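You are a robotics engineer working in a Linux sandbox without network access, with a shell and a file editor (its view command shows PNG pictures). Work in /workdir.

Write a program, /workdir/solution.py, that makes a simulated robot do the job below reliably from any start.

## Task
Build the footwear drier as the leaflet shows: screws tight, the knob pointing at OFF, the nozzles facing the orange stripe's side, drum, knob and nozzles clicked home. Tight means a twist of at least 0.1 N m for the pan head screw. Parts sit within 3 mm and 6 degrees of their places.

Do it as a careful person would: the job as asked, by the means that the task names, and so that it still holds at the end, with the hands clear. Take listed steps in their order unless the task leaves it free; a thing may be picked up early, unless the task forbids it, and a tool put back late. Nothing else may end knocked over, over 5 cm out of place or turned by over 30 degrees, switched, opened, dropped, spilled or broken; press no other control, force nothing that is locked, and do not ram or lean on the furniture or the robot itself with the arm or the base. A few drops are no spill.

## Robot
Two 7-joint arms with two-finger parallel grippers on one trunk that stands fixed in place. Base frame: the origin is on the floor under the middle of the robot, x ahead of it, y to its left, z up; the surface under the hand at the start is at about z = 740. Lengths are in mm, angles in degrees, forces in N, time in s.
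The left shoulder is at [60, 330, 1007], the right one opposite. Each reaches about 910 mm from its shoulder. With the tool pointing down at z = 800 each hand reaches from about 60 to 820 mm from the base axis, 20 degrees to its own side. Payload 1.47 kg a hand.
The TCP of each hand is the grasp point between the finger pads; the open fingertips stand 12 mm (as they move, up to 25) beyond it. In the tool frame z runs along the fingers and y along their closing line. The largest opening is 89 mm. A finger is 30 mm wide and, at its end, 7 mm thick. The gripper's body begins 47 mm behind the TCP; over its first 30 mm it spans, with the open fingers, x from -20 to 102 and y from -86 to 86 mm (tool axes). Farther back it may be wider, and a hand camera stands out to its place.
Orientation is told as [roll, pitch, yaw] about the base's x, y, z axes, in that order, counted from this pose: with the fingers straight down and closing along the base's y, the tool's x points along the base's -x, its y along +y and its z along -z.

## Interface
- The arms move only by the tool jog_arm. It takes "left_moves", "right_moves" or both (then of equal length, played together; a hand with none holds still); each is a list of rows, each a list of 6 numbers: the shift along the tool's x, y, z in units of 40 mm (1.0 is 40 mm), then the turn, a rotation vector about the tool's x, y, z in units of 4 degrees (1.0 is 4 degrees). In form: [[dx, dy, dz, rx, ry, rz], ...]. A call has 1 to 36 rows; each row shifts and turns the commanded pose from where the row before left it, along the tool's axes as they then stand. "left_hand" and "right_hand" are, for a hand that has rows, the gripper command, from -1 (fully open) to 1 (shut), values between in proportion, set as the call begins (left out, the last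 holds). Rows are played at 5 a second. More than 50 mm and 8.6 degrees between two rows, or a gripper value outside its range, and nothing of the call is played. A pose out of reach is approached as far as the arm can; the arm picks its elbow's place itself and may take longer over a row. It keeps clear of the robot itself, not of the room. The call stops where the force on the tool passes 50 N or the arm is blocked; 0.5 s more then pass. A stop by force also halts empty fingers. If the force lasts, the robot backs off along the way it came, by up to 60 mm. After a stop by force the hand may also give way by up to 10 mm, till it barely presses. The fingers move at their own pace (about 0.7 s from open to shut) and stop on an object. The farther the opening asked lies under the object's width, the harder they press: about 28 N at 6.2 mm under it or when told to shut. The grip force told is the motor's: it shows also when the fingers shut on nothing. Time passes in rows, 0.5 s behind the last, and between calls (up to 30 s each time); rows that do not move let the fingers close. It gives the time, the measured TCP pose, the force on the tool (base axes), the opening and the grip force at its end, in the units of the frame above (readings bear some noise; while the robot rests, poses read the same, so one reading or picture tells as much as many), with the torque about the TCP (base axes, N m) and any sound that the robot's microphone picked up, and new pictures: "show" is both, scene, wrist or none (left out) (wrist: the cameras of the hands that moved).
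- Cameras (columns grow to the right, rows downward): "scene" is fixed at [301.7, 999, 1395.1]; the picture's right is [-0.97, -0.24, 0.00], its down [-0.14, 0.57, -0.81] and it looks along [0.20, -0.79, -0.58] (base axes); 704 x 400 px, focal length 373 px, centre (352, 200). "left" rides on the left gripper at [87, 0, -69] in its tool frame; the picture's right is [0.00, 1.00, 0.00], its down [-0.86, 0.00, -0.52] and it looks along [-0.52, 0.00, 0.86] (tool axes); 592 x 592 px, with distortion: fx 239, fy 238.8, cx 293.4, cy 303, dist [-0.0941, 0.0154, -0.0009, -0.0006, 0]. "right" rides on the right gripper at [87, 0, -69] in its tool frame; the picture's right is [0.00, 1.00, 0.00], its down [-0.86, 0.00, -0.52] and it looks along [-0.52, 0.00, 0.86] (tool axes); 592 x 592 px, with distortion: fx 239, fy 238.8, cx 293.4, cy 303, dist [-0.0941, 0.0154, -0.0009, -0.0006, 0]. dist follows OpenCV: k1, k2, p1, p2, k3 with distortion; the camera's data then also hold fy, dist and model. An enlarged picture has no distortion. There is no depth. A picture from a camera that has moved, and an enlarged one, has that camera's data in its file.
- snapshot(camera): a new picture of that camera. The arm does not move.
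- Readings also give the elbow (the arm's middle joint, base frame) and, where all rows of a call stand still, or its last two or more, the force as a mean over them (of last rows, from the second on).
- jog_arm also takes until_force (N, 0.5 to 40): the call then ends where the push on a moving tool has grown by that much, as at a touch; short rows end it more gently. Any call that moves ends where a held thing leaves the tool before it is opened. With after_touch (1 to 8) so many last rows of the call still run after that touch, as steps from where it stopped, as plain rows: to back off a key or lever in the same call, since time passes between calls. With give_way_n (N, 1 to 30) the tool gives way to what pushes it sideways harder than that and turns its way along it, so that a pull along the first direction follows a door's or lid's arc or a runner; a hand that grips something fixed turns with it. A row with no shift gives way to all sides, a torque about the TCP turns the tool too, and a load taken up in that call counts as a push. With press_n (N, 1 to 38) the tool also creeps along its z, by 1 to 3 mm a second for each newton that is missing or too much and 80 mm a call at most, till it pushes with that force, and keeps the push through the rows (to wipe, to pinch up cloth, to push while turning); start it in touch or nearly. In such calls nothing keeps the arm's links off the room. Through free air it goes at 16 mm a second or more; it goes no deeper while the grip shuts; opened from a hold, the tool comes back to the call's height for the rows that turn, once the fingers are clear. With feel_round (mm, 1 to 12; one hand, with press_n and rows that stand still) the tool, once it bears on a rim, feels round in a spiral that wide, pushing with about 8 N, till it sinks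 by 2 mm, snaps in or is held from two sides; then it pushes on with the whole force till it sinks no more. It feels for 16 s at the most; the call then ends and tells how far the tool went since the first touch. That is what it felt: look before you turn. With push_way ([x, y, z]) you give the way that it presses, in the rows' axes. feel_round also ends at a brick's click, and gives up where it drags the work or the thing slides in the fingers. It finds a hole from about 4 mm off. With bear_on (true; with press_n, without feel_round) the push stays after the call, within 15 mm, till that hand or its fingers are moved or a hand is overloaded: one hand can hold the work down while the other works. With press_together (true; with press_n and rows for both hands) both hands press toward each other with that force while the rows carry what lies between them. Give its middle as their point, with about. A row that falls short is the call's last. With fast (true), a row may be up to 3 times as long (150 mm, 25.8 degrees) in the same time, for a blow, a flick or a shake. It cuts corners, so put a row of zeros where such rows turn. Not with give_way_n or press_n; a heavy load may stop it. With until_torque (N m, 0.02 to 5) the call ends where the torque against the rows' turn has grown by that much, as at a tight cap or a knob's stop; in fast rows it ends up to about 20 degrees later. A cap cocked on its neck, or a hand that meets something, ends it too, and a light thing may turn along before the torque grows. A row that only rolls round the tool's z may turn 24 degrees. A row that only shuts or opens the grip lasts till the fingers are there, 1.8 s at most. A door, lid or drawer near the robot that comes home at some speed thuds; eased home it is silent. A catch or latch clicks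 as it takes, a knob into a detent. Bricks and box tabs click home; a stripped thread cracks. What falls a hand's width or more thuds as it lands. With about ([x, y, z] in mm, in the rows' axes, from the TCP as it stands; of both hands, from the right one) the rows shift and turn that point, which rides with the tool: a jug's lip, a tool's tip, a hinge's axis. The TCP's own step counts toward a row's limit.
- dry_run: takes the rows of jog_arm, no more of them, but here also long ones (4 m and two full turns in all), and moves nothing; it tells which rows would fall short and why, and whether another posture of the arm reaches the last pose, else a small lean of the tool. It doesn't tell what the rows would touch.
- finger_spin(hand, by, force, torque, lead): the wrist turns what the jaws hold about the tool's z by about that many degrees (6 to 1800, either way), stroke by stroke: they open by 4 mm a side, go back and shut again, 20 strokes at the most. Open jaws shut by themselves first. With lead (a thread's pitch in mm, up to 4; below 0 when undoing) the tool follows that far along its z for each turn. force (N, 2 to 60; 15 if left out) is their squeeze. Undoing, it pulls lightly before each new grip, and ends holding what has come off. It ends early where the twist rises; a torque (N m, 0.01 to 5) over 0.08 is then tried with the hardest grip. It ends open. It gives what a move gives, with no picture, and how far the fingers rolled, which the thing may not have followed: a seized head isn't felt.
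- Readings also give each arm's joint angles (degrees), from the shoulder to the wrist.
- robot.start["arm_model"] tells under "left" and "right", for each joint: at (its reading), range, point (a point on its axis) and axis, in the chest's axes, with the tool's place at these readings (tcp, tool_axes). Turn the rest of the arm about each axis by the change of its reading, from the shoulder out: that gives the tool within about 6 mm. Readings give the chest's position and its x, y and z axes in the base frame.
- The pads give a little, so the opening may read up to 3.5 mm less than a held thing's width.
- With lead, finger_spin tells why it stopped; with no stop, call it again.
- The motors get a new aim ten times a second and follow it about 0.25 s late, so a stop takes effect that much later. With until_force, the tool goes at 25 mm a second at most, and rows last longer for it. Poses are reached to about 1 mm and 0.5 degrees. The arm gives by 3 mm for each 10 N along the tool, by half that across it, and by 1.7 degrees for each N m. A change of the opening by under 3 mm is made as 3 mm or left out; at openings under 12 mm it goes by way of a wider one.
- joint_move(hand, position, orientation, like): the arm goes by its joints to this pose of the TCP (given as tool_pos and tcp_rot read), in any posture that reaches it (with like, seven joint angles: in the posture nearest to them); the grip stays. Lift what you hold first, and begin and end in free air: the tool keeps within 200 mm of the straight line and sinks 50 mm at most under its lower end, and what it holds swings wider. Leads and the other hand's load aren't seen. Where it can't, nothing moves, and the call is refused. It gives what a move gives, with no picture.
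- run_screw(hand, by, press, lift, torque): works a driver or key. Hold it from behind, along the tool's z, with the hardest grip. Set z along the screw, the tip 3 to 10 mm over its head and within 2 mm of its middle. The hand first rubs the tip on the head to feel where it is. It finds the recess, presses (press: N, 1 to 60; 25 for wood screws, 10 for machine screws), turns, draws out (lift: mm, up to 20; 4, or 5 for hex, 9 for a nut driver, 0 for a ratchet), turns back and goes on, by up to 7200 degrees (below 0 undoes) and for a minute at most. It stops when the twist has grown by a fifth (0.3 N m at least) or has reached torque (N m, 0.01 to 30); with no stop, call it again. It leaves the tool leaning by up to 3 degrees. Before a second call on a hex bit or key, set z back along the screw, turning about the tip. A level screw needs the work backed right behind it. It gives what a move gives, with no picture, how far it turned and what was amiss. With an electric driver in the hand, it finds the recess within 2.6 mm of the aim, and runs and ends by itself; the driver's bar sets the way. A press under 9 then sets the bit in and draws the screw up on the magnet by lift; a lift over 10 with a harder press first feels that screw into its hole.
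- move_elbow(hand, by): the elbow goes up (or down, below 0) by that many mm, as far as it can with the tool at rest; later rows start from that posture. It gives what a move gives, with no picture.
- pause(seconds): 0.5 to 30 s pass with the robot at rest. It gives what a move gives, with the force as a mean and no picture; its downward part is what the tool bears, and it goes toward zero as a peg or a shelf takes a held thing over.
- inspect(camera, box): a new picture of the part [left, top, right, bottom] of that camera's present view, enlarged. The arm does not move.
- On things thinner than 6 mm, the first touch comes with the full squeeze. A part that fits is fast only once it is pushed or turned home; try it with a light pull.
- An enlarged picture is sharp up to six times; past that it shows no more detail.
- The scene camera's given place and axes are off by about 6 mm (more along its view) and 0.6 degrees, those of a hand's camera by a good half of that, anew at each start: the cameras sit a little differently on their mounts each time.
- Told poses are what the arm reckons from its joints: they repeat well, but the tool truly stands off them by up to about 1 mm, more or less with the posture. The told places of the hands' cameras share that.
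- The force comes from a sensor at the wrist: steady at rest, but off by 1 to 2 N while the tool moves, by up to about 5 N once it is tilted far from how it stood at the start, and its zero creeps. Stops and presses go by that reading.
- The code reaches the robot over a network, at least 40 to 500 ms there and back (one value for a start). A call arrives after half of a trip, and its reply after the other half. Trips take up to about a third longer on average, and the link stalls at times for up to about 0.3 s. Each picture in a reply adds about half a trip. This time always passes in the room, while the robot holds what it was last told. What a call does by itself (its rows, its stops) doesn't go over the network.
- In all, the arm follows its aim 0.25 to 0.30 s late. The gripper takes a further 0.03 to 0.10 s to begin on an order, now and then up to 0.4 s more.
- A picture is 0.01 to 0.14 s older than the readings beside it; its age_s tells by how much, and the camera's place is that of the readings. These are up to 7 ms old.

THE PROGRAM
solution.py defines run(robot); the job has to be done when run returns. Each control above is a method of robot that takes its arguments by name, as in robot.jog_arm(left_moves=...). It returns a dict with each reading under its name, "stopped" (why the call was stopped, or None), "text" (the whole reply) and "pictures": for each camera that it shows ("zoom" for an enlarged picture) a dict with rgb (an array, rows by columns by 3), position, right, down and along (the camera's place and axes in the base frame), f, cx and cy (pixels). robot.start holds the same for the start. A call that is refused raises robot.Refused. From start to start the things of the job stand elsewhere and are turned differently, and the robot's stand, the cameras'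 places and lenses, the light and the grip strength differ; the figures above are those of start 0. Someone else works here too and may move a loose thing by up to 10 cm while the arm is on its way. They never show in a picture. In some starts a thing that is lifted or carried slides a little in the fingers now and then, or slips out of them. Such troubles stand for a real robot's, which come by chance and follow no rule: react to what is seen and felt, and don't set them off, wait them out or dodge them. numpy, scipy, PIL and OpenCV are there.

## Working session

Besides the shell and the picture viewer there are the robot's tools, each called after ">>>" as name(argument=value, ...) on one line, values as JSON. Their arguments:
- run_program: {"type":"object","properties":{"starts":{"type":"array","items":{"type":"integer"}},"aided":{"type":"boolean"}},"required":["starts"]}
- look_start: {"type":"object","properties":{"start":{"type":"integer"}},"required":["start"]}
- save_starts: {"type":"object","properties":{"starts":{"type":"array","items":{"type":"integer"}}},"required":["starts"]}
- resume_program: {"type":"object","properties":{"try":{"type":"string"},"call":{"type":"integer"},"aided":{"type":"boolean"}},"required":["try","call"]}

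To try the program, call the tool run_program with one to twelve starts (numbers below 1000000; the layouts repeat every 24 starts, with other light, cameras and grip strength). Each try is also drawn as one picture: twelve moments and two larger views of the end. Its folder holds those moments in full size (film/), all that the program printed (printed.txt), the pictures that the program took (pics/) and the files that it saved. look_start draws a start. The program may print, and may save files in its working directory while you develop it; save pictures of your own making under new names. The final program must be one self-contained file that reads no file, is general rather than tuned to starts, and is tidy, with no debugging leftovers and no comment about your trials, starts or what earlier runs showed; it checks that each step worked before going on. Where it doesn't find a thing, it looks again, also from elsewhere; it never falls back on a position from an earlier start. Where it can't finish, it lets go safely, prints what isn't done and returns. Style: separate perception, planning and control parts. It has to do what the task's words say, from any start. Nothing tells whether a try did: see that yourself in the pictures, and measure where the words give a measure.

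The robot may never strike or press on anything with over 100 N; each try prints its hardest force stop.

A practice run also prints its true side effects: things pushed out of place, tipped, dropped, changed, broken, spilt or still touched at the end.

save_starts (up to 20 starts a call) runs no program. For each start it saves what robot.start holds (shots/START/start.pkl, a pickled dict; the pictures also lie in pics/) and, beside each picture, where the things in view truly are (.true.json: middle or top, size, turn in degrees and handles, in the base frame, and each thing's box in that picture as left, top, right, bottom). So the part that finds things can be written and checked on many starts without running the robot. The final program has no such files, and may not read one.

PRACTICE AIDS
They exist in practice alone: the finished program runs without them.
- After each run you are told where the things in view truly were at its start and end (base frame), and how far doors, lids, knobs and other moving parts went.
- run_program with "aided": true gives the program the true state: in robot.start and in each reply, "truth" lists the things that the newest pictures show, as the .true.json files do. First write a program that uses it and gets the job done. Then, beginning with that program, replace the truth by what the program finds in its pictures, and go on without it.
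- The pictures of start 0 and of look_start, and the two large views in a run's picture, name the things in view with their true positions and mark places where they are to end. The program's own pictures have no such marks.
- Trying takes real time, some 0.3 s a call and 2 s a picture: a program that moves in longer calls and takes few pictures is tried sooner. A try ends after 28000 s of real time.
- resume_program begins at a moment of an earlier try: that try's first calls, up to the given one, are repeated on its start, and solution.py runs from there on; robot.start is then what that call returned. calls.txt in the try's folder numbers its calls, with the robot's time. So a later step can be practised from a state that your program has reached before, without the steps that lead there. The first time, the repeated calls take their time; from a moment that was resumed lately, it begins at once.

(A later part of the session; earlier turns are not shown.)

```bash
cd /workdir; cat dev/src/50_planning.py
```

```text
# ======================================================================================================
# PLANNING
# ======================================================================================================

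HAND_DOWN = np.diag([-1.0, 1.0, -1.0])          # the tool's axes where roll, pitch and yaw read zero
HOVER = 70                                      # from this far above a grip the hand takes its last look


def pointing_down(place, yaw=180, lean=0):
    """A tool pose. At yaw 180 the camera is on the far side; a lean raises the camera's side."""
    return shift(*place) @ turn(Z, yaw) @ turn(Y, lean) @ frame(HAND_DOWN)


def excess(value, easy, limit):
    """A cost that is zero up to the easy value, rises to one at the limit, and is infinite beyond it."""
    share = np.maximum((value - easy) / (limit - easy), 0)
    return np.where(share > 1, np.inf, share ** 2)


def dots(a, b):
    return (a * b).sum(-1, keepdims=True)


class Posture:
    """How an arm stands, with its elbow up, when its tool is at each of the given poses."""

    UPPER_ARM, FOREARM, KINK, WRIST, HAND = 298, 351, np.radians(12.7), 76, 247

    def __init__(self, shoulder, tools):
        along = tools[:, :3, 2]
        flange = tools[:, :3, 3] - self.HAND * along - shoulder
        forearm = unit(flange * (1, 1, 0))
        for _ in range(4):
            outward = unit(forearm - dots(forearm, along) * along)
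            wrist = flange - self.WRIST * outward
            stretch = norm(wrist, axis=1, keepdims=True)
            way = wrist / stretch
            up = unit(Z - way[:, 2:] * way)
            ahead = (self.UPPER_ARM ** 2 - self.FOREARM ** 2 + stretch ** 2) / (2 * stretch)
            height = np.sqrt(np.maximum(self.UPPER_ARM ** 2 - ahead ** 2, 0))
            dip = np.arctan2(height, stretch - ahead) + self.KINK
            forearm = np.cos(dip) * way - np.sin(dip) * up
        under = -np.sin(dip) * way - np.cos(dip) * up
        self.wrist, self.elbow = shoulder + wrist, shoulder + ahead * way + height * up
        self.flange, self.hinge = shoulder + flange, np.cross(along, outward)
        self.stretch = stretch[:, 0]
        self.bend = np.degrees(np.arccos(np.clip(dots(forearm, along), -1, 1)))[:, 0]
        self.roll = np.degrees(np.arctan2(np.abs(dots(np.cross(forearm, under), along)), dots(under, along)))[:, 0]
        self.twist = np.degrees(np.arctan2(dots(outward, tools[:, :3, 1]), dots(outward, tools[:, :3, 0])))[:, 0]

    def strain(self, lenient=0):
        """The cost of each posture, leaving out the twist of the last joint."""
        return (1.5 * excess(self.stretch, 570, 636 + 7 * lenient) + excess(-self.stretch, -300, -240 + 30 * lenient)
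                + excess(-self.bend, -35, -12 + 6 * lenient) + excess(self.bend, 115, 140 + 10 * lenient)
                + excess(self.roll, 80, 115 + 15 * lenient))

    def cost(self):
        return self.strain() + excess(np.abs(self.twist), 100, 150) + np.abs(self.twist) / 600

    def links(self):
        """Points along the forearm, and across the wrist."""
        forearm = [self.wrist + share * (self.elbow - self.wrist) for share in (0, 0.15, 0.3, 0.45)]
        return np.stack([*forearm, self.wrist + 50 * self.hinge, self.wrist - 50 * self.hinge, self.flange], axis=1)


@functools.cache
def hand_cloud(opening, shut_to=None):
    """Points on the hand, the corners first, and for each the margin (see Relief) that it must keep."""
    solids = hand_shape(opening).solids
    parts = [(solid, 5, 1) for solid in solids[:4]] + [(solid, 8, 2) for solid in solids[4:8]] + [(solids[8], 16, 3)]
    parts += [(Solid(corners), 18, 3) for corners in (box((30, 107), (-15, 15), (-150, -62)),
                                                      box((-55, -30), (-17, 17), (-118, -80)),
                                                      lathe((50, -160), (50, -210), sides=8))]
    if shut_to is not None:
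        parts += [(solid, 8, 1) for solid in hand_shape(shut_to).solids[:2]]
    clouds = [(solid.corners, margin) for solid, _, margin in parts]
    clouds += [(solid.skin(spacing), margin) for solid, spacing, margin in parts]
    return (np.vstack([points for points, _ in clouds]).astype(np.float32),
            np.concatenate([np.full(len(points), margin) for points, margin in clouds]))


def lowering_cost(relief, tools, cloud):
    """The cost of lowering the hand straight down to each pose: infinite if it would touch something."""
    (points, margins), tools = cloud, tools.astype(np.float32)
    cost = np.full(len(tools), np.inf)
    likely = np.flatnonzero(relief.room(carry_all(tools, points[:80]), margins[:80])[0] > 0)
    for part in np.array_split(likely, 1 + len(likely) // 200):
        least, more, most = relief.room(carry_all(tools[part], points), margins, margins + 1, margins + 2)
        cost[part] = np.where(least > 0, 0.8 * (more < 0) + 0.3 * (most < 0), np.inf)
    return cost


def free_ground(relief, world):
    """Points on the table, and how far each lies from all things and from the table's edge."""
    points = box(*(corner + Relief.CELL * np.arange(0, size, 2) for corner, size in zip(Relief.CORNER, Relief.SIZE)), (TABLE,))
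    bare = relief.maps[2, ::2, ::2] < TABLE + 4
    bare &= world.open_ground(points).reshape(bare.shape)
    return points, 2 * Relief.CELL * cv2.distanceTransform(bare.astype(np.uint8), cv2.DIST_L2, 5).ravel() + 4


def curve(shoulder, start, end, long_way, bulge):
    """Poses from start to end that turn about the vertical. A bulge draws them toward an easy, upright posture."""
    change = end[:3, :3] @ start[:3, :3].T
    yaw = np.degrees(np.arctan2(change[1, 0] - change[0, 1], change[0, 0] + change[1, 1]))
    tilt = Rotation.from_matrix(turn(Z, -yaw)[:3, :3] @ change).as_rotvec()
    yaw -= np.copysign(360, yaw) * long_way
    count = max(gap(start, end)[0] / 22, (abs(yaw) + np.degrees(norm(tilt))) / 5, 20 * bulge, 1)
    share = np.linspace(0, 1, int(np.ceil(count)) + 1)[:, None]
    axes = (Rotation.from_rotvec(share * np.radians(yaw) * Z) * Rotation.from_rotvec(share * tilt)).as_matrix() @ start[:3, :3]
    places = start[:3, 3] + share * (end - start)[:3, 3]
    pull, outward = bulge * np.sin(np.pi * share), (places - shoulder) * (1, 1, 0)
    poses = np.tile(np.eye(4), (len(share), 1, 1))
    poses[:, :3, :3] = Rotation.from_rotvec(pull * np.cross(axes[:, :, 2], -Z)).as_matrix() @ axes
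    poses[:, :3, 3] = places + pull * (450 * unit(outward) - outward)
    return poses


def route(shoulder, relief, start, end, points, twist=None):
    """Poses that take the points (of hand and load) from straight above start to straight above end, or None."""
    for margin, bulge in itertools.product((Relief.WIDE, Relief.NARROW), (0, 0.4, 0.8)):
        for long_way in (False, True):
            poses = curve(shoulder, start, end, long_way, bulge)
            lifts = np.maximum(-relief.room(carry_all(poses, points), margin)[0],
                               -relief.room(Posture(shoulder, poses).links(), Relief.FOREARM)[0]).clip(0)
            steps = np.abs(np.subtract.outer(np.arange(len(poses)), np.arange(len(poses))))
            poses[:, 2, 3] += (lifts - 25 * np.maximum(steps - 1, 0)).max(1)
            posture = Posture(shoulder, poses)
            twists = np.unwrap(posture.twist, period=360)
            twists += 0 if twist is None else 360 * np.round((twist - twists[0]) / 360)
            strain = np.isinf(posture.strain(lenient=1)) | (np.abs(twists) > max(163, abs(twists[0]) + 1))
            if not strain[2:].any() and not strain[-1] and posture.stretch.max() < 646:
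                return poses
    return None


def load_points(kind, grip):
    """Points on a held part, in the tool's frame."""
    return carry(inv(grip), kind.shape.skin[:400])


class Grips:
    """Ways to hold a thing: tool poses in its own frame, with their widths and costs."""

    PADS = [(0, 22, 0), (0, 13, 0.1), (0, 6.5, 0.4), (0, 4, 0.8), (9, 6, 0.9), (-9, 6, 0.9), (11.5, 2.7, 1.6),
            (-11.5, 2.7, 1.6)]                  # where a pad touches: off its middle, back from its tip; and the cost

    def __init__(self, poses, widths, costs):
        self.poses, self.widths, self.costs = np.array(poses), np.array(widths), np.array(costs)

    @classmethod
    @functools.cache
    def of(cls, kind):
        """All the grips at its pinches with which the open hand keeps clear of the thing itself."""
        skin, grips = kind.shape.skin[:max(100, len(kind.shape.skin) // 8)], []
        for point, line, width, cost in kind.pinches:
            down = unit(np.cross(line, np.cross(-Z if abs(line[2]) < 0.99 else X, line)))
            pinch = frame(np.c_[np.cross(line, down), line, down], point)
            for (side, back, pad_cost), angle in itertools.product(cls.PADS, np.arange(0, 360, 11.25)):
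                grip = pinch @ turn(Y, angle) @ shift(-side, 0, back - fingertip(width))
                points = carry(inv(grip), skin)
                near = points[points[:, 2] < fingertip(width) + 5]
                if (hand_shape(pick_opening(width)).distance(near) > np.where(near[:, 2] < -30, 5, 0.5)).all():
                    grips += [(grip @ turn(Z, flip), width, cost + pad_cost) for flip in (0, 180)]
        return cls(*zip(*grips))


def pick_opening(width):
    return round(min(width + np.clip(0.4 * width, 8, 14), 88))


def release_opening(width):
    return round(max(width + 8, 14))


Move = collections.namedtuple("Move", "cost arm thing start grip width goal final", defaults=[False])
Move.__doc__ = "An arm takes a thing by a grip from its pose at the start to a goal, which is final if it is its seat."


class Planner:
    """Chooses how to move one thing. It shuns the tool poses at which something has gone wrong."""

    RELAY = 1.5                                 # the cost of setting a thing down on the way

    def __init__(self, world, thing, arms, shunned=(), grips=None, ignored=()):
        self.world, self.thing, self.arms, self.shunned = world, thing, arms, shunned
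        self.kind, self.around = thing.kind, Relief(world.besides(thing, *ignored))
        if thing.base in arms:
            self.grips = Grips([inv(thing.local)], [thing.base.opening], [0])
            self.starts, self.picks = thing.pose[None], {thing.base: np.zeros((1, 1))}
        else:
            sunk = -self.around.room(thing.corners()[None], 0)[0][0]
            self.grips = grips or Grips.of(self.kind)
            self.starts = shift(z=sunk if 0 < sunk < 1.5 else 0) @ thing.pose @ self.kind.spins
            self.picks = {arm: self.rate(arm, self.starts, HOVER, picking=True) + self.grips.costs for arm in arms}

    def rate(self, arm, poses, rise, picking=False, wanted=True):
        """The cost of each wanted grip at each pose of the thing, if the hand comes down by rise."""
        grips, relief, ups = self.grips, self.around, poses[:, 2, :3]
        slant, sink = ups @ grips.poses[:, :3, 1].T, -ups @ grips.poses[:, :3, 2].T
        steepest = 0.2 if self.kind.is_at_rest(poses[0]) else 0.4
        which, grip = np.nonzero((np.abs(slant) < steepest) & (sink > 0.42) & wanted)
        tools = poses[which] @ grips.poses[grip]
        low = Posture(arm.shoulder, tools)
        cost = np.maximum(low.cost(), Posture(arm.shoulder, moved(tools, rise * Z)).cost())
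        cost += 3.5 * (1 - sink[which, grip]) + 20 * slant[which, grip] ** 2 + 3 * np.maximum(-tools[:, 2, 0], 0)
        cost[relief.room(low.links(), Relief.FOREARM)[0] < 0] = np.inf
        for pose in self.shunned:
            cost += 1.5 * (norm((tools - pose)[:, :3] / (0.6, 0.6, 0.6, 60), axis=(1, 2)) < 1)
        for width in np.unique(grips.widths):
            some = np.flatnonzero((grips.widths[grip] == width) & np.isfinite(cost))
            opening = pick_opening(width) if picking else release_opening(width)
            cost[some] += lowering_cost(relief, tools[some], hand_cloud(opening, round(width)))
        costs = np.full(slant.shape, np.inf)
        costs[which, grip] = cost
        return costs

    def can_pick(self, arm):
        """Which of the grips the arm can take where the thing is now."""
        return np.isfinite(self.picks[arm]).any(0)

    def can_pick_any(self, arm):
        return self.can_pick(arm).any()

    def _move(self, arm, goals, places, rise):
        """The cheapest move to one of the goals for which there is a route."""
        picks, grips = self.picks[arm], self.grips
        totals = picks.min(0) + places.min(0)
        for index in np.argsort(totals)[:4]:
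            if np.isfinite(totals[index]):
                start, goal = self.starts[picks[:, index].argmin()], goals[places[:, index].argmin()]
                grip, width = grips.poses[index], grips.widths[index]
                points = np.vstack([hand_cloud(round(width))[0][::3], load_points(self.kind, grip)])
                if route(arm.shoulder, self.around, start @ grip, shift(z=rise) @ goal @ grip, points) is not None:
                    return Move(totals[index], arm, self.thing, start, grip, width, goal)
        return None

    def _spots(self, arms, keep_out=()):
        """Free places on the table that these arms reach, and their costs; the best come first."""
        relief = Relief([*self.world.besides(self.thing), *keep_out]) if keep_out else self.around
        points, room = free_ground(relief, self.world)
        span = norm(self.kind.shape.corners - self.kind.heart, axis=1).max()
        room = room - (span / 2 if self.kind in PIPES else span)
        distances = np.array([norm((points - arm.shoulder)[:, :2], axis=1) for arm in arms])
        cost = (2.5 * excess(-room, -110, -8) + norm(points - self.thing.heart, axis=1) / 1500
                + excess(-self.world.inset(points), -110, -40) + (excess(distances, 620, 780) + excess(-distances, -420, -300)).sum(0))
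        while np.isfinite(cost.min()):
            spot = points[cost.argmin()]
            yield spot, cost.min()
            cost[norm(points - spot, axis=1) < 80] = np.inf

    def _stands(self, arm, spot, wanted, picking=False):
        """The poses in which the thing can stand at a spot, and for each of them the cost of each wanted grip."""
        stands = shift(*spot) @ np.vstack(self.kind.stands)
        costs = self.rate(arm, (stands[:, None] @ self.kind.spins).reshape(-1, 4, 4), HOVER, picking, wanted)
        return stands, costs.reshape(len(stands), len(self.kind.spins), -1)

    def _set_down(self, arm, spot, sequels):
        """The move that stands the thing at a spot so that it and its sequel (a cost for each stand) are cheapest."""
        stands, places = self._stands(arm, spot, self.can_pick(arm))
        totals = (places.min(1) + self.picks[arm].min(0)).min(1) + sequels
        for index in np.argsort(totals)[:3]:
            move = np.isfinite(totals[index]) and self._move(arm, stands[index] @ self.kind.spins, places[index], HOVER)
            if move:
                return move._replace(cost=totals[index])
        return None

    def _sequels(self, arm, spot, seats):
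        """For each stand at a spot, the cost of going on to the seat: at once, or after standing the thing upright."""
        ends = seats + self.grips.costs
        upright = np.vstack(self.kind.stands)[:, 2, 2] > 0.99
        righting = np.full(len(ends), np.inf)
        if upright.any() and not upright.all():
            righting = self._stands(arm, spot, True)[1][upright].min((0, 1)) + self.grips.costs + 2 * self.RELAY
        picks = self._stands(arm, spot, np.isfinite(np.minimum(ends, righting)), picking=True)[1].min(1)
        return self.RELAY + np.minimum((picks + ends).min(1), np.where(upright, np.inf, (picks + righting).min(1)))

    def aside(self, keep_out=()):
        """A move to any free place, upright if that can be."""
        tilts = 1 - np.vstack(self.kind.stands)[:, 2, 2]
        return cheapest(self._set_down(arm, spot, cost + 2 * tilts) for arm in filter(self.can_pick_any, self.picks)
                        for spot, cost in itertools.islice(self._spots([arm], keep_out), 4))

    def anyhow(self):
        """A move that lowers the held thing onto a free place, turned just as it is."""
        arm, thing = self.thing.base, self.thing
        lowest = min(thing.corners()[:, 2].min(), carry(arm.pose, hand_cloud(round(arm.opening))[0])[:, 2].min())
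        for spot, cost in self._spots([arm]):
            goal = shift(*(spot - (*thing.heart[:2], lowest))) @ thing.pose
            return Move(cost, arm, thing, thing.pose, inv(thing.local), arm.opening, goal)
        return None

    def direct(self, home, rise):
        """The move that takes the thing home with one grip."""
        homes = home @ self.kind.spins
        best = cheapest(self._move(arm, homes, self.rate(arm, homes, rise, wanted=self.can_pick(arm)), rise)
                        for arm in self.picks)
        return best and best._replace(final=True)

    def toward(self, home, rise):
        """The move that takes the thing home, or the first of the moves that do so by way of the table."""
        best = self.direct(home, rise)
        if best and best.cost < 4.5:
            return best
        seats = {arm: self.rate(arm, home @ self.kind.spins, rise) for arm in self.arms}
        pairs = [(first, second, self._spots({first, second})) for first in filter(self.can_pick_any, self.picks)
                 for second in self.arms if np.isfinite(seats[second]).any()]
        for tried in range(20):
            for first, second, spots in pairs:
                for spot, cost in itertools.islice(spots, 1):
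                    sequels = cost + self._sequels(second, spot, seats[second].min(0))
                    if np.isfinite(sequels).any():
                        best = cheapest([best, self._set_down(first, spot, sequels)])
            if best and tried >= 3:
                break
        return best


def cheapest(moves):
    return min(filter(None, moves), key=lambda move: move.cost, default=None)


def plan_clearing(world, thing, arms, shunned, home, rise):
    """A move that takes away one of the loose things which keep this one from being brought home."""
    near = sorted((other for other in world.loose() if other is not thing),
                  key=lambda other: min(norm((other.heart - place)[:2]) for place in (thing.heart, home[:3, 3]))
                  - other.heart[2])
    for count in range(1, min(len(near), 8) + 1):
        wanted = Planner(world, thing, arms, shunned, ignored=near[:count]).toward(home, rise)
        if wanted:
            hands = [Body(hand_shape(88), pose @ wanted.grip) for pose in (wanted.start, wanted.goal)]
            moves = (Planner(world, other, arms, shunned).aside(hands) for other in reversed(near[:count]))
            return next(filter(None, moves), None)
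    return None


Stroke = collections.namedtuple("Stroke", "cost arm thing start end on_top")
Stroke.__doc__ = "An arm's shut fingertips go from the start to the end: on top of a thing, or else behind it."


@functools.cache
def on_fingertips():
    """Poses of the shut hand, upright and leaning, in which the lowest spot of its fingertips is at the origin."""
    leans = [np.eye(4), *(turn(bearing(way), lean) for way in range(0, 360, 45) for lean in (18, 32))]
    poses = np.array([lean @ pointing_down((0, 0, 0), yaw) for lean in leans for yaw in range(0, 360, 45)])
    ends = carry_all(poses, box((-14, 14), (-5, 5), (fingertip(0),)))
    return moved(poses, -np.array([end[end[:, 2] < end[:, 2].min() + 1].mean(0) for end in ends]))


def plan_stroke(world, thing, arms, shunned):
    """A stroke that brings a thing, which no grip fits, to more open ground: a push from behind, or a drag from above."""
    around, everything = Relief(world.besides(thing)), Relief(world.besides())
    skin, (points, margins) = thing.skin()[:300], hand_cloud(0)
    steps = np.arange(0, thing.shape.radius + 20, 4)
    tips, backs = shifted(on_fingertips(), np.outer(steps, -X)), np.repeat(steps, len(on_fingertips()))
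    strokes, lengths = [], np.arange(10, 61, 10)
    for angle in range(0, 360, 20):
        way = bearing(angle)
        slid = skin + lengths[:, None, None] * way
        free = np.cumprod((around.room(slid, 0)[0] > -3) & (world.inset(slid).min(1) > 30)) > 0
        if not free.any():
            continue
        crowded = np.mean(around.room(slid[free][:, :, None], Relief.WIDE)[0] < -20, axis=1) - lengths[free] / 200
        tools = shift(*thing.heart) @ turn(Z, angle) @ tips
        lifts = 1 - everything.room(carry_all(tools, points), margins)[0]
        tools, depth = moved(tools, lifts[:, None] * Z), skin[:, 2].max() - thing.heart[2] - lifts
        ends = moved(tools, np.outer(lengths[free][crowded.argmin()] + 10 * (backs > 0), way))
        costs = np.where(backs == 0, 1.5 + excess(-depth, 3, 6), excess(-depth, -12, -3) + backs / 100)
        costs += 3 * crowded.min() + 4 * (1 + tools[:, 2, 2])
        for pose in shunned:
            costs += norm((tools - pose)[:, :3] / (0.6, 0.6, 0.6, 30), axis=(1, 2)) < 1
        for share in (0.3, 0.6, 1):
            some = np.isfinite(costs)
            costs[some] += lowering_cost(around, moved(tools + share * (ends - tools), 2 * Z)[some], hand_cloud(0))
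        for arm in arms:
            posture = Posture(arm.shoulder, tools)
            total = np.where(around.room(posture.links(), Relief.FOREARM)[0] > 0, costs + posture.cost(), np.inf)
            if np.isfinite(total.min()):
                best = total.argmin()
                strokes.append(Stroke(total[best], arm, thing, tools[best], ends[best], backs[best] == 0))
    return cheapest(strokes)


def case_place(world, shoulder):
    """Where the case should stand so that an upright tool reaches all of it, and the things that are in the way."""
    case = world.one(CASE)
    steps = box(np.arange(-300, 61, 15), np.arange(-210, 301, 15), np.arange(-90, 91, 15))
    shares = np.linspace(0, 1, 7)
    turns = {yaw: np.array([about(case.pose[:3, 3], turn(Z, yaw * share)) @ case.pose for share in shares])
             for yaw in np.unique(steps[:, 2])}
    paths = moved(np.array([turns[yaw] for yaw in steps[:, 2]]), shares[:, None] * (steps * (1, 1, 0))[:, None])
    work = carry_all(paths[:, -1], np.array([(*place, 0) for place in SOCKETS + SCREW_HOLES]))
    reach = norm((work - shoulder)[..., :2], axis=2)
    cost = (1.5 * excess(reach.max(1), 560, 622) + excess(-reach.min(1), -380, -320) + norm(steps[:, :2], axis=1) / 150
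            + np.abs(steps[:, 2]) / 25 + 1.5 * steps.any(1)
            + excess(-world.inset(carry_all(paths[:, -1], slab((220, 170, 0)))).min(1), -25, -4))
    paths, cost = paths[np.isfinite(cost)], cost[np.isfinite(cost)]
    in_the_way = {}
    for thing in world.besides(case):
        points = carry(thing.pose, np.vstack([thing.shape.skin[:60], thing.shape.corners[::1 + len(thing.shape.corners) // 40]]))
        if thing.kind is EASEL:
            points = carry(thing.pose, box((0,), np.arange(-212, 213, 10), (0,)))
        local = np.abs(carry_all(inv(paths).reshape(-1, 4, 4).astype(np.float32), points.astype(np.float32))[..., :2])
        room = np.maximum(local[..., 0] - 110, local[..., 1] - 85).min(1).reshape(len(paths), -1)
        if thing in world.loose():
            in_the_way[thing] = (room.min(1) < np.clip(room[:, 0] - 1, 3, 12)) | (room[:, -1] < np.minimum(room[:, 0] - 1, 25))
            cost += in_the_way[thing] * (5 if thing.kind is PLATE else 1.5)
        else:
            cost[room.min(1) < np.minimum(room[:, 0] - 1, 20)] = np.inf
        if thing.kind is DRIVER:
            cost += 3 * excess(-room[:, -1], -120, -30)
    if not np.isfinite(cost).any():
        return case.pose[None], []
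    return paths[cost.argmin()], [thing for thing, hit in in_the_way.items() if hit[cost.argmin()]]


def plan_drag(world, arm, path, shunned):
    """The grip on the case's wall with which to draw it along the path."""
    planner = Planner(world, world.one(CASE), [arm], shunned)
    grips = planner.grips
    pulls = carry(path[0], grips.poses[:, :3, 3]) - path[0][:3, 3]
    lever = np.abs(np.cross(pulls, unit((path[-1] - path[0])[:3, 3]))[:, 2])
    totals = (planner.picks[arm][0] + planner.rate(arm, path[1:], HOVER, picking=True).max(0)
              + lever / 60 + excess(grips.poses[:, 2, 2], -1, -0.9))
    best = totals.argmin()
    if np.isfinite(totals[best]):
        return Move(totals[best], arm, planner.thing, path[0], grips.poses[best], grips.widths[best], path[-1])
    return None


def plan_press(arms, relief, point):
    """The arm and the upright pose with which shut fingertips press on a point."""
    tools = np.array([pointing_down(point + fingertip(0) * Z, yaw) for yaw in range(0, 360, 15)])
    costs = np.array([Posture(arm.shoulder, moved(tools, 25 * Z)).cost() for arm in arms])
    costs += lowering_cost(relief, moved(tools, 10 * Z), hand_cloud(0))
    arm, tool = np.unravel_index(costs.argmin(), costs.shape)
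    return (arms[arm], tools[tool]) if np.isfinite(costs.min()) else (None, None)


def plan_view(arms, world, thing, earlier=()):
    """The arm and the pose from which its camera sees a thing well, and otherwise than from the earlier eyes."""
    others, skin = world.besides(thing), carry(thing.pose, thing.shape.skin[:40])
    relief, points = Relief(world.besides() + [thing], world.safe_floor()), hand_cloud(88)[0][::3]
    turns = np.array([pointing_down((0, 0, 0), yaw, lean) for yaw in range(0, 360, 30) for lean in (0, 15, 30, 45)])
    options = []
    for arm, extra in itertools.product(arms, (0, 60, 140)):
        cameras = turns @ arm.mount
        distance = 150 + thing.shape.radius + extra
        eyes = thing.heart - distance * unit(cameras[:, :3, 2] - 0.1 * cameras[:, :3, 1])
        tools = moved(turns, eyes - cameras[:, :3, 3])
        cost = Posture(arm.shoulder, tools).cost() + extra / 100 + 0.5 * arm.parked
        cost[relief.room(carry_all(tools, points), Relief.WIDE)[0] < 0] = np.inf
        for eye in earlier:
            cost += 2 * np.exp(-norm(eyes - eye, axis=1) / 60)
        options += [(cost[index], arm, tools[index], eyes[index]) for index in np.flatnonzero(np.isfinite(cost))]
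    options = sorted(options, key=lambda option: option[0])[:40]
    hidden = [np.any([body.hides(eye, skin) for body in others], axis=0).mean() for *_, eye in options]
    if not options:
        return None, None
    return options[np.argmin([option[0] + 5 * share for option, share in zip(options, hidden)])][1:3]
```

```bash
cd /workdir; cat dev/src/60_control.py dev/src/70_job.py
```

```text
# ======================================================================================================
# CONTROL
# ======================================================================================================

class Trouble(Exception):
    """Something has not gone as planned, and may be tried again."""


class Arm:
    """One arm with its gripper and its camera."""

    ROW_UNITS, MOST_ROWS, WIDEST = np.array([40, 40, 40, 4, 4, 4]), 36, 88.8

    def __init__(self, robot, side):
        self.robot, self.side = robot, side
        self.shoulder = np.add(robot.start["chest position"], robot.start["arm_model"][side]["point"][0])
        self.load, self.parked = None, False
        self.snapped, self.bumped = False, False        # whether a click was heard; whether it ran into something
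        self.table_hue, self.idle_force = None, 0.0     # how its camera shows the table; what its wrist reads in free air
        self.parking = pointing_down((*self.shoulder[:2] + (260, 130 * np.sign(self.shoulder[1])), TABLE + 360))
        self._read(robot.start)
        self.aim, self.readings = self.pose, 1          # the commanded pose, as judged from so many readings
        picture = robot.start["pictures"][side]
        left, _, right = np.linalg.svd(np.c_[picture["right"], picture["down"], picture["along"]])
        self.mount = inv(self.pose) @ frame(left @ right, picture["position"])

    def _read(self, reply):
        place, angles, self.opening, self.elbow, joints = (
            reply[f"{self.side}_{name}"] for name in ("tool_pos", "tcp_rot", "opening", "elbow", "joint angles"))
        self.pose = frame(Rotation.from_euler("xyz", angles, degrees=True).as_matrix() @ HAND_DOWN, place)
        self.twist, self.wound_up = joints[6] * np.sign(self.shoulder[1]), abs(joints[0]) > 115
        self.snapped |= "snap" in str(reply.get("heard"))
        return reply

    def _call(self, name, **arguments):
        try:
            return getattr(self.robot, name)(**arguments)
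        except self.robot.Refused as refusal:
            raise Trouble(f"{name} was refused: {refusal}") from None

    def _rows(self, poses, stride):
        rows, at = [], self.aim
        for pose in poses:
            distance, angle = gap(at, pose)
            count = max(1, int(np.ceil(max(distance / stride, angle / min(stride, 6), (at - pose)[2, 3] / 14))))
            stops = [between(at, pose, step / count) for step in range(count + 1)]
            rows += [twist_of(inv(a) @ b) / self.ROW_UNITS for a, b in zip(stops, stops[1:])]
            at = pose
        return rows

    def _jog(self, poses=(), stride=30, still=0, opening=None, **options):
        """Plays rows through the poses and then some that stand still. Returns why it was stopped, if it was."""
        rows = np.round(self._rows(poses, stride) + [np.zeros(6)] * still, 5)
        if opening is not None:
            options[f"{self.side}_hand"] = float(np.clip(1 - 2 * opening / self.WIDEST, -1, 1))
        for part in np.array_split(rows, np.ceil(len(rows) / self.MOST_ROWS)):
            stopped = self._read(self._call("jog_arm", **{f"{self.side}_moves": part.tolist()}, **options))["stopped"]
            if stopped:
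                break
        aim = poses[-1] if len(poses) else self.aim
        distance, angle = gap(aim, self.pose)
        if stopped or "press_n" in options or distance > 2 or angle > 1:
            self.aim, self.readings = self.pose, 1
        elif len(poses):
            self.readings = min(self.readings + 1, 5)
            self.aim = between(aim, self.pose, 1 / self.readings)
        if self.load is not None and self.is_empty() and opening is None:
            raise Trouble(f"the {self.load.kind.name} slipped out of the fingers")
        return stopped

    def is_empty(self):
        return self.opening < 1.5 and self.load.kind is not CASE

    def move(self, *poses, stride=30, **options):
        """Goes through the poses in free air, and makes sure of the last."""
        for path in (poses, poses[-1:], poses[-1:]):
            stopped = self._jog(path, stride, **options)
            distance, angle = gap(self.pose, poses[-1])
            if stopped or distance > 25:
                break
            if distance < 1.5 and angle < 1:
                return
        if stopped or distance > 3.5 or angle > 2:
            self.bumped |= bool(stopped) and "left the tool" not in stopped
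            raise Trouble(f"the {self.side} arm fell {distance:.0f} mm short ({stopped or 'out of reach'})")

    def height_over(self, pose):
        return self.pose[2, 3] - pose[2, 3]

    def rise(self, height, stride=30):
        self.move(shift(z=height) @ self.aim, stride=stride)

    def touch(self, pose, force, stride):
        """Goes toward the pose until it meets with a force. Returns whether it did."""
        return bool(self._jog([pose], stride, until_force=force))

    def press(self, force, seconds):
        """Bears straight down, giving way to the sides."""
        self._jog(still=round(5 * seconds), press_n=min(force + max(self.idle_force, 0), 38),
                  push_way=np.round(-self.pose[2, :3], 4).tolist(), give_way_n=1 if force < 8 else 2)

    def ease(self):
        """Takes the force off after pressing."""
        self.press(1.5, 2)

    def set_opening(self, opening):
        self._jog(still=1 if opening == 0 else 3, opening=opening)

    def pause(self):
        return self._read(self._call("pause", seconds=0.5))

    def raise_elbow(self):
        """Brings the elbow back up, where it has sunk. Returns whether the arm then stands as planned."""
        planned = Posture(self.shoulder, self.pose[None]).elbow[0]
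        if planned[2] - self.elbow[2] > 15:
            self._read(self._call("move_elbow", hand=self.side, by=float(planned[2] - self.elbow[2])))
        return norm(planned - self.elbow) < 150

    def unwind(self, pose):
        """Goes up, and then by the joints to an upright pose, with the elbow up and the wrist untwisted."""
        hanging = 0 if self.load is None else self.pose[2, 3] - self.load.corners()[:, 2].min()
        self._jog([shift(z=max(0, pose[2, 3] + hanging - self.pose[2, 3])) @ self.pose])
        like = [-np.sign(self.shoulder[1]) * heading(pose[:3, 3] - self.shoulder), -25, 0, 120, 0, 80, 0]
        angles = Rotation.from_matrix(pose[:3, :3] @ HAND_DOWN).as_euler("xyz", degrees=True)
        self._read(self._call("joint_move", hand=self.side, position=(pose[:3, 3] + hanging * Z).tolist(),
                              orientation=angles.tolist(), like=like))
        self.aim, self.readings = self.pose, 1

    def run_screw(self, torque):
        """Turns the screw under the held screwdriver. Returns why it stopped, if it did."""
        reply = self._read(self._call("run_screw", hand=self.side, by=3600, press=10, lift=4, torque=torque))
        self.aim, self.readings = self.pose, 1
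        return reply["stopped"]

    def look(self):
        """The whole picture of the hand's camera, once the arm is at rest."""
        self.idle_force = self.pause()[f"{self.side}_mean force"][2]
        picture = self._call("snapshot", camera=self.side)["pictures"][self.side]
        return View(picture, self.pose @ self.mount, [Body(hand_shape(round(self.opening)), self.pose)])

    def enlarge(self, view, points):
        """The part of the present view that shows the points, enlarged; none if that is most of the view."""
        pixels = view.project(points)
        low, high = pixels.min(0) - 12, pixels.max(0) + 12
        half = max((high - low).max() / 2, view.size[0] / 12 + 1)
        if half > view.size[0] / 3:
            return []
        middle = np.clip((low + high) / 2, half, np.array(view.size) - 1 - half)
        picture = self._call("inspect", camera=self.side, box=np.r_[middle - half, middle + half].astype(int).tolist())
        return [View(picture["pictures"]["zoom"], view.pose, view.screens, points.mean(0))]


# ======================================================================================================
# JOB
# ======================================================================================================

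class Job:
    """The leaflet's steps. Each can be taken up again from wherever it was left."""

    TRIES = 8

    def __init__(self, robot):
        self.world = World()
        self.hands = Hands(robot, self.world)
        case = self.world.one(CASE)
        motor = Seat(MOTOR, case, shift(0, 12, FLOOR), entry=7.5)
        drum = Seat(DRUM, motor, shift(z=23), entry=9, loose=1)
        heaters = [Seat(HEATER, case, shift(x, 0, FLOOR), entry=14) for x in (-58, 58)]
        air_filter = Seat(FILTER, case, shift(0, 60, FLOOR), entry=14.5)
        timer = Seat(TIMER, case, shift(0, -48, FLOOR), entry=9)
        plate = Seat(PLATE, case, shift(z=LEDGE), entry=7, leeway=(2, 1.2))
        screws = [Seat(SCREW, plate, shift(*at, -10), entry=16, loose=6, let_go=12, leeway=(2.5, 8)) for at in SCREW_HOLES]
        pod = Seat(POD, plate, shift(0, 45, 6), entry=9)
        knob = Seat(KNOB, timer, shift(z=LEDGE + 7.7 - FLOOR), entry=13, loose=0.9)
        pipes = [Seat(LONG_PIPE if at[1] > 0 else SHORT_PIPE, plate, shift(*at, 6), entry=24) for at in SOCKETS]
        nozzles = [Seat(NOZZLE, pipe, shift(z=pipe.kind.height - 14), entry=14, loose=4.8) for pipe in reversed(pipes)]
        self.steps = [
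            ("find the parts", self.take_stock, [None]),
            ("set the case within reach", self.bring_case_near, [None]),
            ("put the motor in its ring", self.install, [motor]),
            ("click the drum on the motor", self.snap_on, [drum]),
            ("put the heaters in", self.install, heaters),
            ("put the filter and the timer in", self.install, [air_filter, timer]),
            ("check the inside", self.check_inside, [None]),
            ("put the plate on", self.install, [plate]),
            ("put the screws in their holes", self.install, screws),
            ("tighten the screws", self.tighten, screws),
            ("put the screwdriver back", self.install, [self.hands.holster]),
            ("put the scent pod in", self.install, [pod]),
            ("click the knob on, pointing at OFF", self.snap_on, [knob]),
            ("put the pipes in", self.install, pipes),
            ("click the nozzles on, facing the stripe", self.snap_on, nozzles),
            ("check the drier", self.check_last, [None])]
        self.inner_seats = [motor, drum, *heaters, air_filter, timer]
        self.outer_seats = [plate, *screws, pod, knob, *pipes, *nozzles]
        self.world.seats = [*self.inner_seats, *self.outer_seats, self.hands.holster]

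    def run(self):
        """Goes through the steps. After trouble it looks what is amiss and starts over, passing what is still done."""
        troubles, at = collections.Counter(), None
        while True:
            try:
                if troubles:
                    self.recover(thorough=troubles[at] in (3, 6))
                for text, step, seats in self.steps:
                    for seat in seats:
                        at = text, seat
                        self.do(step, seat)
                print("The footwear drier is built.")
                break
            except Trouble as trouble:
                troubles[at] += 1
                if troubles[at] >= self.TRIES:
                    print(f"Stopped, as {trouble}. Not done: {'; '.join(self.left_to_do(at[0]))}.")
                    break
        self.stand_clear()

    @staticmethod
    def do(step, seat):
        return step() if seat is None else step(seat)

    def left_to_do(self, failed):
        """The step that has failed, and those whose parts are not in place or not fast."""
        return [text for text, step, seats in self.steps if text == failed or step == self.check_last or any(
            seat is not None and not (seat.is_filled and (seat.thing.fast or step == self.install)) for seat in seats)]

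    def recover(self, thorough):
        """Empties the hands and checks the work. After a bump, or if asked to, it checks the whole table."""
        hands, world = self.hands, self.world
        thorough |= hands.back_off()
        for arm in hands.arms:
            hands.free(arm)
        if thorough and world.edges is not None:
            world.review(hands.later_survey())
        if world.one(CASE).found:
            hands.check(world.one(CASE), self.outer_seats if self.is_closed() else self.inner_seats)
        if hands.holster.is_filled and world.one(JIG).found and self.is_closed():
            hands.check(world.one(JIG), [hands.holster])

    def is_closed(self):
        """Whether the plate lies on the case, well or badly."""
        return self.world.one(PLATE).found and self.world.one(PLATE).heart[2] > TABLE + 30

    def check_inside(self):
        if not self.is_closed():
            self.check(self.world.one(CASE), self.inner_seats)

    def check_last(self):
        self.check(self.world.one(JIG), [self.hands.holster])
        self.check(self.world.one(CASE), self.outer_seats)
        for seat in self.outer_seats:
            if seat.kind in (KNOB, NOZZLE):
                self.hands.straighten(seat)

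    def check(self, stand, seats):
        self.hands.check(stand, seats)
        for seat in seats:
            if not seat.is_filled:
                raise Trouble(f"the {seat.kind.name} has left its seat")

    def stand_clear(self):
        self.hands.back_off()
        for arm in self.hands.arms:
            for action in (self.hands.free, self.hands.free, self.hands.park):
                with contextlib.suppress(Trouble):
                    action(arm)

    def take_stock(self):
        if self.world.edges is None:
            self.hands.track_down(self.hands.first_survey())
        self.hands.find_missing()

    def carry_out(self, move, seat=None):
        if isinstance(move, Stroke):
            self.hands.nudge(move)
        elif self.hands.grasp(move):
            move.thing.fast = False
            self.hands.deliver(move, seat)

    def bring_case_near(self):
        """Draws the case to where the left hand can stand upright over all of it, after clearing the way."""
        hands, arm = self.hands, self.hands.arms[0]
        for _ in range(0 if self.is_closed() else 14):
            hands.find_missing()
            path, blockers = case_place(self.world, arm.shoulder)
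            if gap(path[0], path[-1])[0] < 1 and gap(path[0], path[-1])[1] < 1:
                return
            if blockers:
                keep_out = [Body(CASE.shape, pose) for pose in path]
                move = next(filter(None, (hands.planner(thing).aside(keep_out) for thing in blockers)), None)
            else:
                move = plan_drag(self.world, arm, path, hands.shunned)
            if move is None:
                return
            if blockers:
                self.carry_out(move)
            elif hands.grasp(move):
                hands.drag(arm, path)

    def install(self, seat):
        """Brings a part to its seat, by way of the table and after clearing the way where that is needed."""
        hands, last = self.hands, None
        for arm in () if seat.is_filled else hands.arms:
            hands.free(arm)
        for _ in range(12):
            if seat.is_filled:
                return
            hands.find_missing()
            strays, parts = self.world.strays(), [thing for thing in self.world.all_of(seat.kind) if thing.base is None]
            parts.sort(key=lambda part: (part not in strays, part is not last, part.pose[2, 2] < 0.9,
                                         norm(part.heart - seat.home[:3, 3])))
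            for part in parts:
                if seat.holds(part):
                    return seat.take(part)
            move = next(filter(None, self.moves_toward(seat, parts, strays)), None)
            if move is None:
                for part in parts:
                    hands.examine(part)
                raise Trouble(f"no way is found to bring the {seat.kind.name} to its seat")
            last = move.thing if move.thing in parts else last
            self.carry_out(move, seat)
        raise Trouble(f"the {seat.kind.name} has not come to its seat")

    def moves_toward(self, seat, parts, strays):
        """Plans for the next move, the most wanted first. What lies astray on the drier goes before all else."""
        hands, world = self.hands, self.world
        for stray in strays:
            planner = hands.planner(stray)
            yield planner.toward(seat.target, seat.rise) if stray in parts else planner.aside()
        for stray in strays:
            yield plan_stroke(world, stray, hands.arms, hands.shunned)
        for part in parts:
            if hands.misses[part] >= 3:
                yield plan_stroke(world, part, hands.arms, hands.shunned)
            yield hands.planner(part).toward(seat.target, seat.rise)
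        for part in parts:
            yield plan_clearing(world, part, hands.arms, hands.shunned, seat.target, seat.rise)
        for part in parts:
            yield plan_stroke(world, part, hands.arms, hands.shunned)

    def snap_on(self, seat):
        self.install(seat)
        if not seat.thing.fast:
            self.hands.click(seat)
        if seat.kind in (KNOB, NOZZLE):
            self.hands.straighten(seat)

    def tighten(self, seat):
        """Takes the screwdriver from behind, anew if it has swung in the fingers, and drives the screw home."""
        hands, driver = self.hands, self.world.one(DRIVER)
        for _ in range(5):
            if seat.thing.fast:
                return
            if driver.base not in hands.arms or angle_between(driver.local[:3, 2], -Z) > 1.5:
                self.install(hands.holster)
            over_head = seat.home @ shift(z=seat.loose + SCREW.height + 6)
            move = hands.planner(driver, grips=Grips([pointing_down((0, 0, 180))], [32], [0])).direct(over_head, 20)
            if move is None:
                raise Trouble("the screwdriver cannot be brought over the screw")
            if driver.base is move.arm or hands.grasp(move):
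                hands.drive(move, seat)
        raise Trouble("the screw does not get tight")


def run(robot):
    Job(robot).run()
```

```bash
cd /workdir; sed -n 1,290p dev/src/65_skills.py
```

```text
class Seat:
    """The place of a part on a base (a thing, or the part in another seat). Heights count from that place.

    entry   the height at which the part meets the seat's rim
    loose   the height at which it comes to rest, before it is clicked or screwed home
    let_go  the height at which the fingers leave it to drop in, if they cannot follow it down
    leeway  by how much it may seem to stand too high, and to tilt, while it is not yet fast
    """

    def __init__(self, kind, base, place, entry, loose=0.0, let_go=None, leeway=(4, 6)):
        self.kind, self._base, self.place = kind, base, place
        self.entry, self.loose, self.let_go, self.leeway = entry, loose, let_go, leeway
        self.thing, self.sunk = None, 0.0       # the part in it, and how far that has been screwed in

    @property
    def base(self):
        return self._base.thing if isinstance(self._base, Seat) else self._base

    @property
    def is_filled(self):
        return self.thing is not None and self.thing.base is self.base is not None

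    @property
    def is_open(self):
        """Whether it is empty, and on a base that is in its place."""
        on_hand = self._base.is_filled if isinstance(self._base, Seat) else self._base.found
        return on_hand and not self.is_filled

    @property
    def home(self):
        return self.base.pose @ self.place

    @property
    def lowest(self):
        return self.loose if self.let_go is None else self.let_go

    @property
    def target(self):
        """The pose to which the hand brings the part."""
        return self.home @ shift(z=self.lowest)

    @property
    def rise(self):
        """How far above the target the hand takes its last look."""
        return self.entry - self.lowest + (37 if self.kind is NOZZLE else 22)

    def holds(self, thing):
        """Whether a part sits in the seat, loose or fast."""
        error = twist_of(inv(self.home) @ self.kind.turned_like(thing.pose, self.home))
        high, tilt = np.maximum(self.leeway, (4, 6)) if thing.fast else self.leeway
        return norm(error[:2]) < 3 and -7 < error[2] < self.loose + high and norm(error[3:5]) < tilt

    def take(self, thing):
        """Notes that the part is in the seat. One that can turn there keeps its heading."""
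        yaw = twist_of(inv(self.home) @ thing.pose)[5] if self.kind in (KNOB, NOZZLE) else 0
        self.thing, thing.base = thing, self.base
        thing.local = self.place @ shift(z=0 if thing.fast else self.loose - self.sunk) @ turn(Z, yaw)


class Hands:
    """The skills of the two arms: looking for things, taking them, and putting them in place."""

    SURVEY = {"left": ((380, 700), (620, 580), (400, 420), (660, 300), (400, 130), (620, 60)),
              "right": ((400, -60), (640, -130), (640, -350), (400, -330))}
    PECKS = [(0, 0), (1, 0), (-1, 0), (0, 1), (0, -1), (2, 0), (-2, 0), (1, 1), (-1, -1), (1, -1), (-1, 1), (3, 0), (-3, 0)]
    TORQUE, RECESS = 0.25, 5                    # N m to which a screw is tightened; how deep the driver sits in its head
    SCREW_NEARER = 0.9                          # how much nearer to the camera a held screw seems than it is

    def __init__(self, robot, world):
        self.world, self.arms = world, [Arm(robot, "left"), Arm(robot, "right")]
        self.shunned = []                               # tool poses at which something has gone wrong
        self.misses = collections.Counter()             # how often in a row each thing has not been got hold of
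        self.pressed = []                               # the parts that have been pressed home
        self.holster_tries = 0                          # how often the screwdriver, as now held, has been taken there
        self.holster = Seat(DRIVER, world.one(JIG), HOLSTERED, entry=73)

    def planner(self, thing, **options):
        return Planner(self.world, thing, self.arms, self.shunned, **options)

    # ---- Travelling ----

    def _route(self, arm, goal, opening):
        points = [hand_cloud(round(width))[0][::3] for width in (arm.opening, opening) if width is not None]
        if arm.load is not None:
            points.append(load_points(arm.load.kind, inv(arm.load.local)))
        relief = Relief(self.world.besides(arm.load), self.world.safe_floor())
        return route(arm.shoulder, relief, arm.aim, goal, np.vstack(points), arm.twist)

    def _follow(self, arm, poses, goal, opening):
        """Straight up, along the poses, and then warily straight down."""
        if gap(arm.aim, poses[0])[0] > 2:
            arm.move(poses[0])
        arm.move(*poses, opening=opening)
        arm.raise_elbow()
        if gap(arm.aim, goal)[0] > 0.5:
            arm.move(goal, until_force=12)

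    def park(self, arm):
        if not arm.parked:
            poses = self._route(arm, arm.parking, None)
            if poses is not None:
                try:
                    self._follow(arm, poses, arm.parking, None)
                except Trouble:
                    if arm.bumped or arm.load is not None:
                        raise
            if gap(arm.pose, arm.parking)[0] > 10 or not arm.raise_elbow() or arm.wound_up:
                arm.unwind(arm.parking)
            arm.parked = True

    def travel(self, arm, goal, opening=None):
        """Takes the hand over all things to the goal. The other arm makes room first."""
        for other in self.arms:
            if other is not arm or (arm.wound_up and arm.load is None):
                self.park(other)
        poses = self._route(arm, goal, opening)
        if poses is None:
            self.park(arm)
            poses = self._route(arm, goal, opening)
        if poses is None:
            raise Trouble(f"the {arm.side} hand has no way to its goal")
        arm.parked = False
        self._follow(arm, poses, goal, opening)

    # ---- Looking ----

    def look(self, arm, *clouds):
        """The hand's view, and enlarged views of the clouds of points."""
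        view = arm.look()
        label_colours(view, arm.table_hue)
        self.world.blank_room(view)
        self.world.notice_gone(view)
        return [view] + [enlarged for points in clouds for enlarged in arm.enlarge(view, points)]

    def survey(self, offset=(0, 0), yaw=180):
        """Views of the whole table, for each arm."""
        views = {arm: [] for arm in self.arms}
        for arm in self.arms:
            for place in self.SURVEY[arm.side]:
                pose = pointing_down((*np.add(place, offset), TABLE + 320), yaw, 28)
                if np.isfinite(Posture(arm.shoulder, pose[None]).strain(lenient=1)[0]):
                    self.travel(arm, pose, Arm.WIDEST)
                    views[arm].append(arm.look())
        return views

    def first_survey(self):
        """Surveys the table, and learns from it how each camera sits and what colour it gives the table."""
        world, by_arm = self.world, self.survey()
        for arm, views in by_arm.items():
            arm.mount = fit_mount(views, arm.mount, arm.opening)
            arm.table_hue = table_hue(views)
            for view in views:
                label_colours(view, arm.table_hue)
        everything = sum(by_arm.values(), [])
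        world.outline_table(everything)
        world.discover(everything, (EASEL, CASE, PLATE, RACK))
        for (arm, views), kinds in zip(by_arm.items(), ((CASE, PLATE), (CASE, RACK))):
            bodies = [thing for thing in world.besides() if thing.kind in kinds]
            if bodies:
                arm.mount = arm.mount @ fit_tilt(bodies, views, inv(arm.mount)[:3, 3])
        for view in everything:
            world.blank_room(view)
        for thing in world.besides():
            thing.pose = Search(thing.kind, everything, world.besides(thing)).refine(thing.pose, 2.0)[0]
        return everything

    def later_survey(self, offset=(0, 0), yaw=180):
        by_arm = self.survey(offset, yaw)
        for arm, views in by_arm.items():
            for view in views:
                label_colours(view, arm.table_hue)
                self.world.blank_room(view)
                self.world.notice_gone(view)
        return sum(by_arm.values(), [])

    def face(self, thing, earlier=()):
        """Brings a hand to see a thing from a good side, other than that of the earlier views. Returns its arm, if any."""
        arm, tool = plan_view(self.arms, self.world, thing, [view.eye for view in earlier])
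        if arm is not None:
            self.travel(arm, tool, Arm.WIDEST)
        return arm

    def overlook(self, thing, earlier, *clouds):
        arm = self.face(thing, earlier)
        return [] if arm is None else self.look(arm, *clouds or [thing.corners()])

    def examine(self, thing):
        """Looks closely at where a thing is thought to be, and from further sides as long as doubt remains."""
        views = self.overlook(thing, []) if thing.kind in (CASE, PLATE) else []
        for _ in range(3):
            earlier, before = views[-2:], thing.heart
            views = earlier + self.overlook(thing, earlier)
            if len(views) == len(earlier):
                return
            merit = self.world.locate(thing, views)
            settled, plain = norm(thing.heart - before) < 15, thing.kind.is_at_rest(thing.pose)
            if (plain and merit > (World.SURE if settled else 0.72)) or (earlier and settled):
                return

    def comb(self, screw, spot):
        """Looks for a screw round about a spot, in one enlarged view after another, and examines the likeliest finds."""
        screw.pose = moved(screw.pose, spot - screw.heart)
        arm, zooms, finds = self.face(screw), [], []
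        if arm is not None:
            view, = self.look(arm)
            for place in self.world.screw_places(screw, view, spot):
                if len(zooms) < 24 and not any(zoom.frames(place, 80) for zoom in zooms):
                    zooms += arm.enlarge(view, place[None])
                    finds.append(ScrewSearch(zooms[-1:], self.world.besides()).best(self.world.over_table))
        for pose, merit in sorted(finds, key=lambda find: -find[1])[:3]:
            if merit > World.FAINT and not screw.found:
                screw.pose = pose
                self.examine(screw)

    def track_down(self, views):
        """Takes in what the views show of the missing things, and examines the likely places of the rest."""
        case, refuted = self.world.one(CASE), collections.defaultdict(list)
        self.world.discover(views, INVENTORY)
        for thing in self.world.missing():
            for _ in range(6 if thing.kind is SCREW else 2):
                pose, merit = self.world.search(thing, views, away_from(refuted[thing.kind]))
                if merit > 0:
                    thing.pose = pose
                    self.examine(thing)
                    if thing.found:
                        break
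                    refuted[thing.kind].append(carry(pose, thing.kind.heart))
            for spot in self.world.screw_haunts() if thing.kind is SCREW else ():
                if not thing.found:
                    self.comb(thing, spot)
            if case.found and not thing.found:
                thing.pose = case.pose @ shift(z=LEDGE)
                self.examine(thing)

    def find_missing(self):
        """Looks for each missing thing where it was last, and then all over the table from new sides."""
        for thing in self.world.missing():
            if thing.local is not None:
                self.examine(thing)
                if thing.kind is SCREW and not thing.found:
                    self.comb(thing, thing.heart)
        for offset, yaw in (((0, 0), 180), ((-30, 90), 150), ((20, -90), 210)):
            if self.world.missing():
                self.track_down(self.later_survey(offset, yaw))
        if self.world.missing():
            raise Trouble(f"the {self.world.missing()[0].kind.name} cannot be found")

    # ---- Taking and putting ----

    def grasp(self, move):
        """Takes hold of a thing. Returns False, without doing so, if it is not where the move expects it."""
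        arm, thing = move.arm, move.thing
        with self.shunning(move.start @ move.grip):
            self.travel(arm, shift(z=HOVER) @ move.start @ move.grip, pick_opening(move.width))
            views = self.look(arm, thing.corners())
            if thing.base is None:
                self.world.locate(thing, views)
            elif not self.world.refit(thing, views):
                raise Trouble(f"the {thing.kind.name} is not where it was")
            start = thing.kind.turned_like(thing.pose, move.start)
            distance, angle = gap(start @ shift(*thing.kind.heart), move.start @ shift(*thing.kind.heart))
            if not thing.found or distance > 4 or angle > 5:
                if thing.found and thing.base is None and not thing.kind.is_at_rest(thing.pose):
                    self.examine(thing)
                return False
            self.misses[thing] += 1
            self._descend(arm, thing, start @ move.grip)
            arm.set_opening(0)
            if not -4.5 - 3 * (thing.kind is SCREW) < arm.opening - move.width < 3:
                width = arm.opening
                arm.set_opening(pick_opening(move.width))
                raise Trouble(f"the fingers shut to {width:.0f} mm on the {thing.kind.name}")
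        error = twist_of(inv(start @ move.grip) @ arm.pose) * (1, 0, 1, 0, 1, 0)        # the pads settle the rest
        thing.base, thing.local, arm.load = arm, inv(move.grip @ pose_of(error)), thing
        self.holster_tries = self.misses[thing] = 0
        return True

    @contextlib.contextmanager
    def shunning(self, tool):
        """Keeps later plans away from this pose of the tool, if trouble arises."""
        try:
            yield
        except Trouble:
            self.shunned.append(tool)
            raise

    def _descend(self, arm, thing, tool):
        """Lowers the open hand round a thing. Where the fingertips must all but touch the ground, it feels for it."""
```

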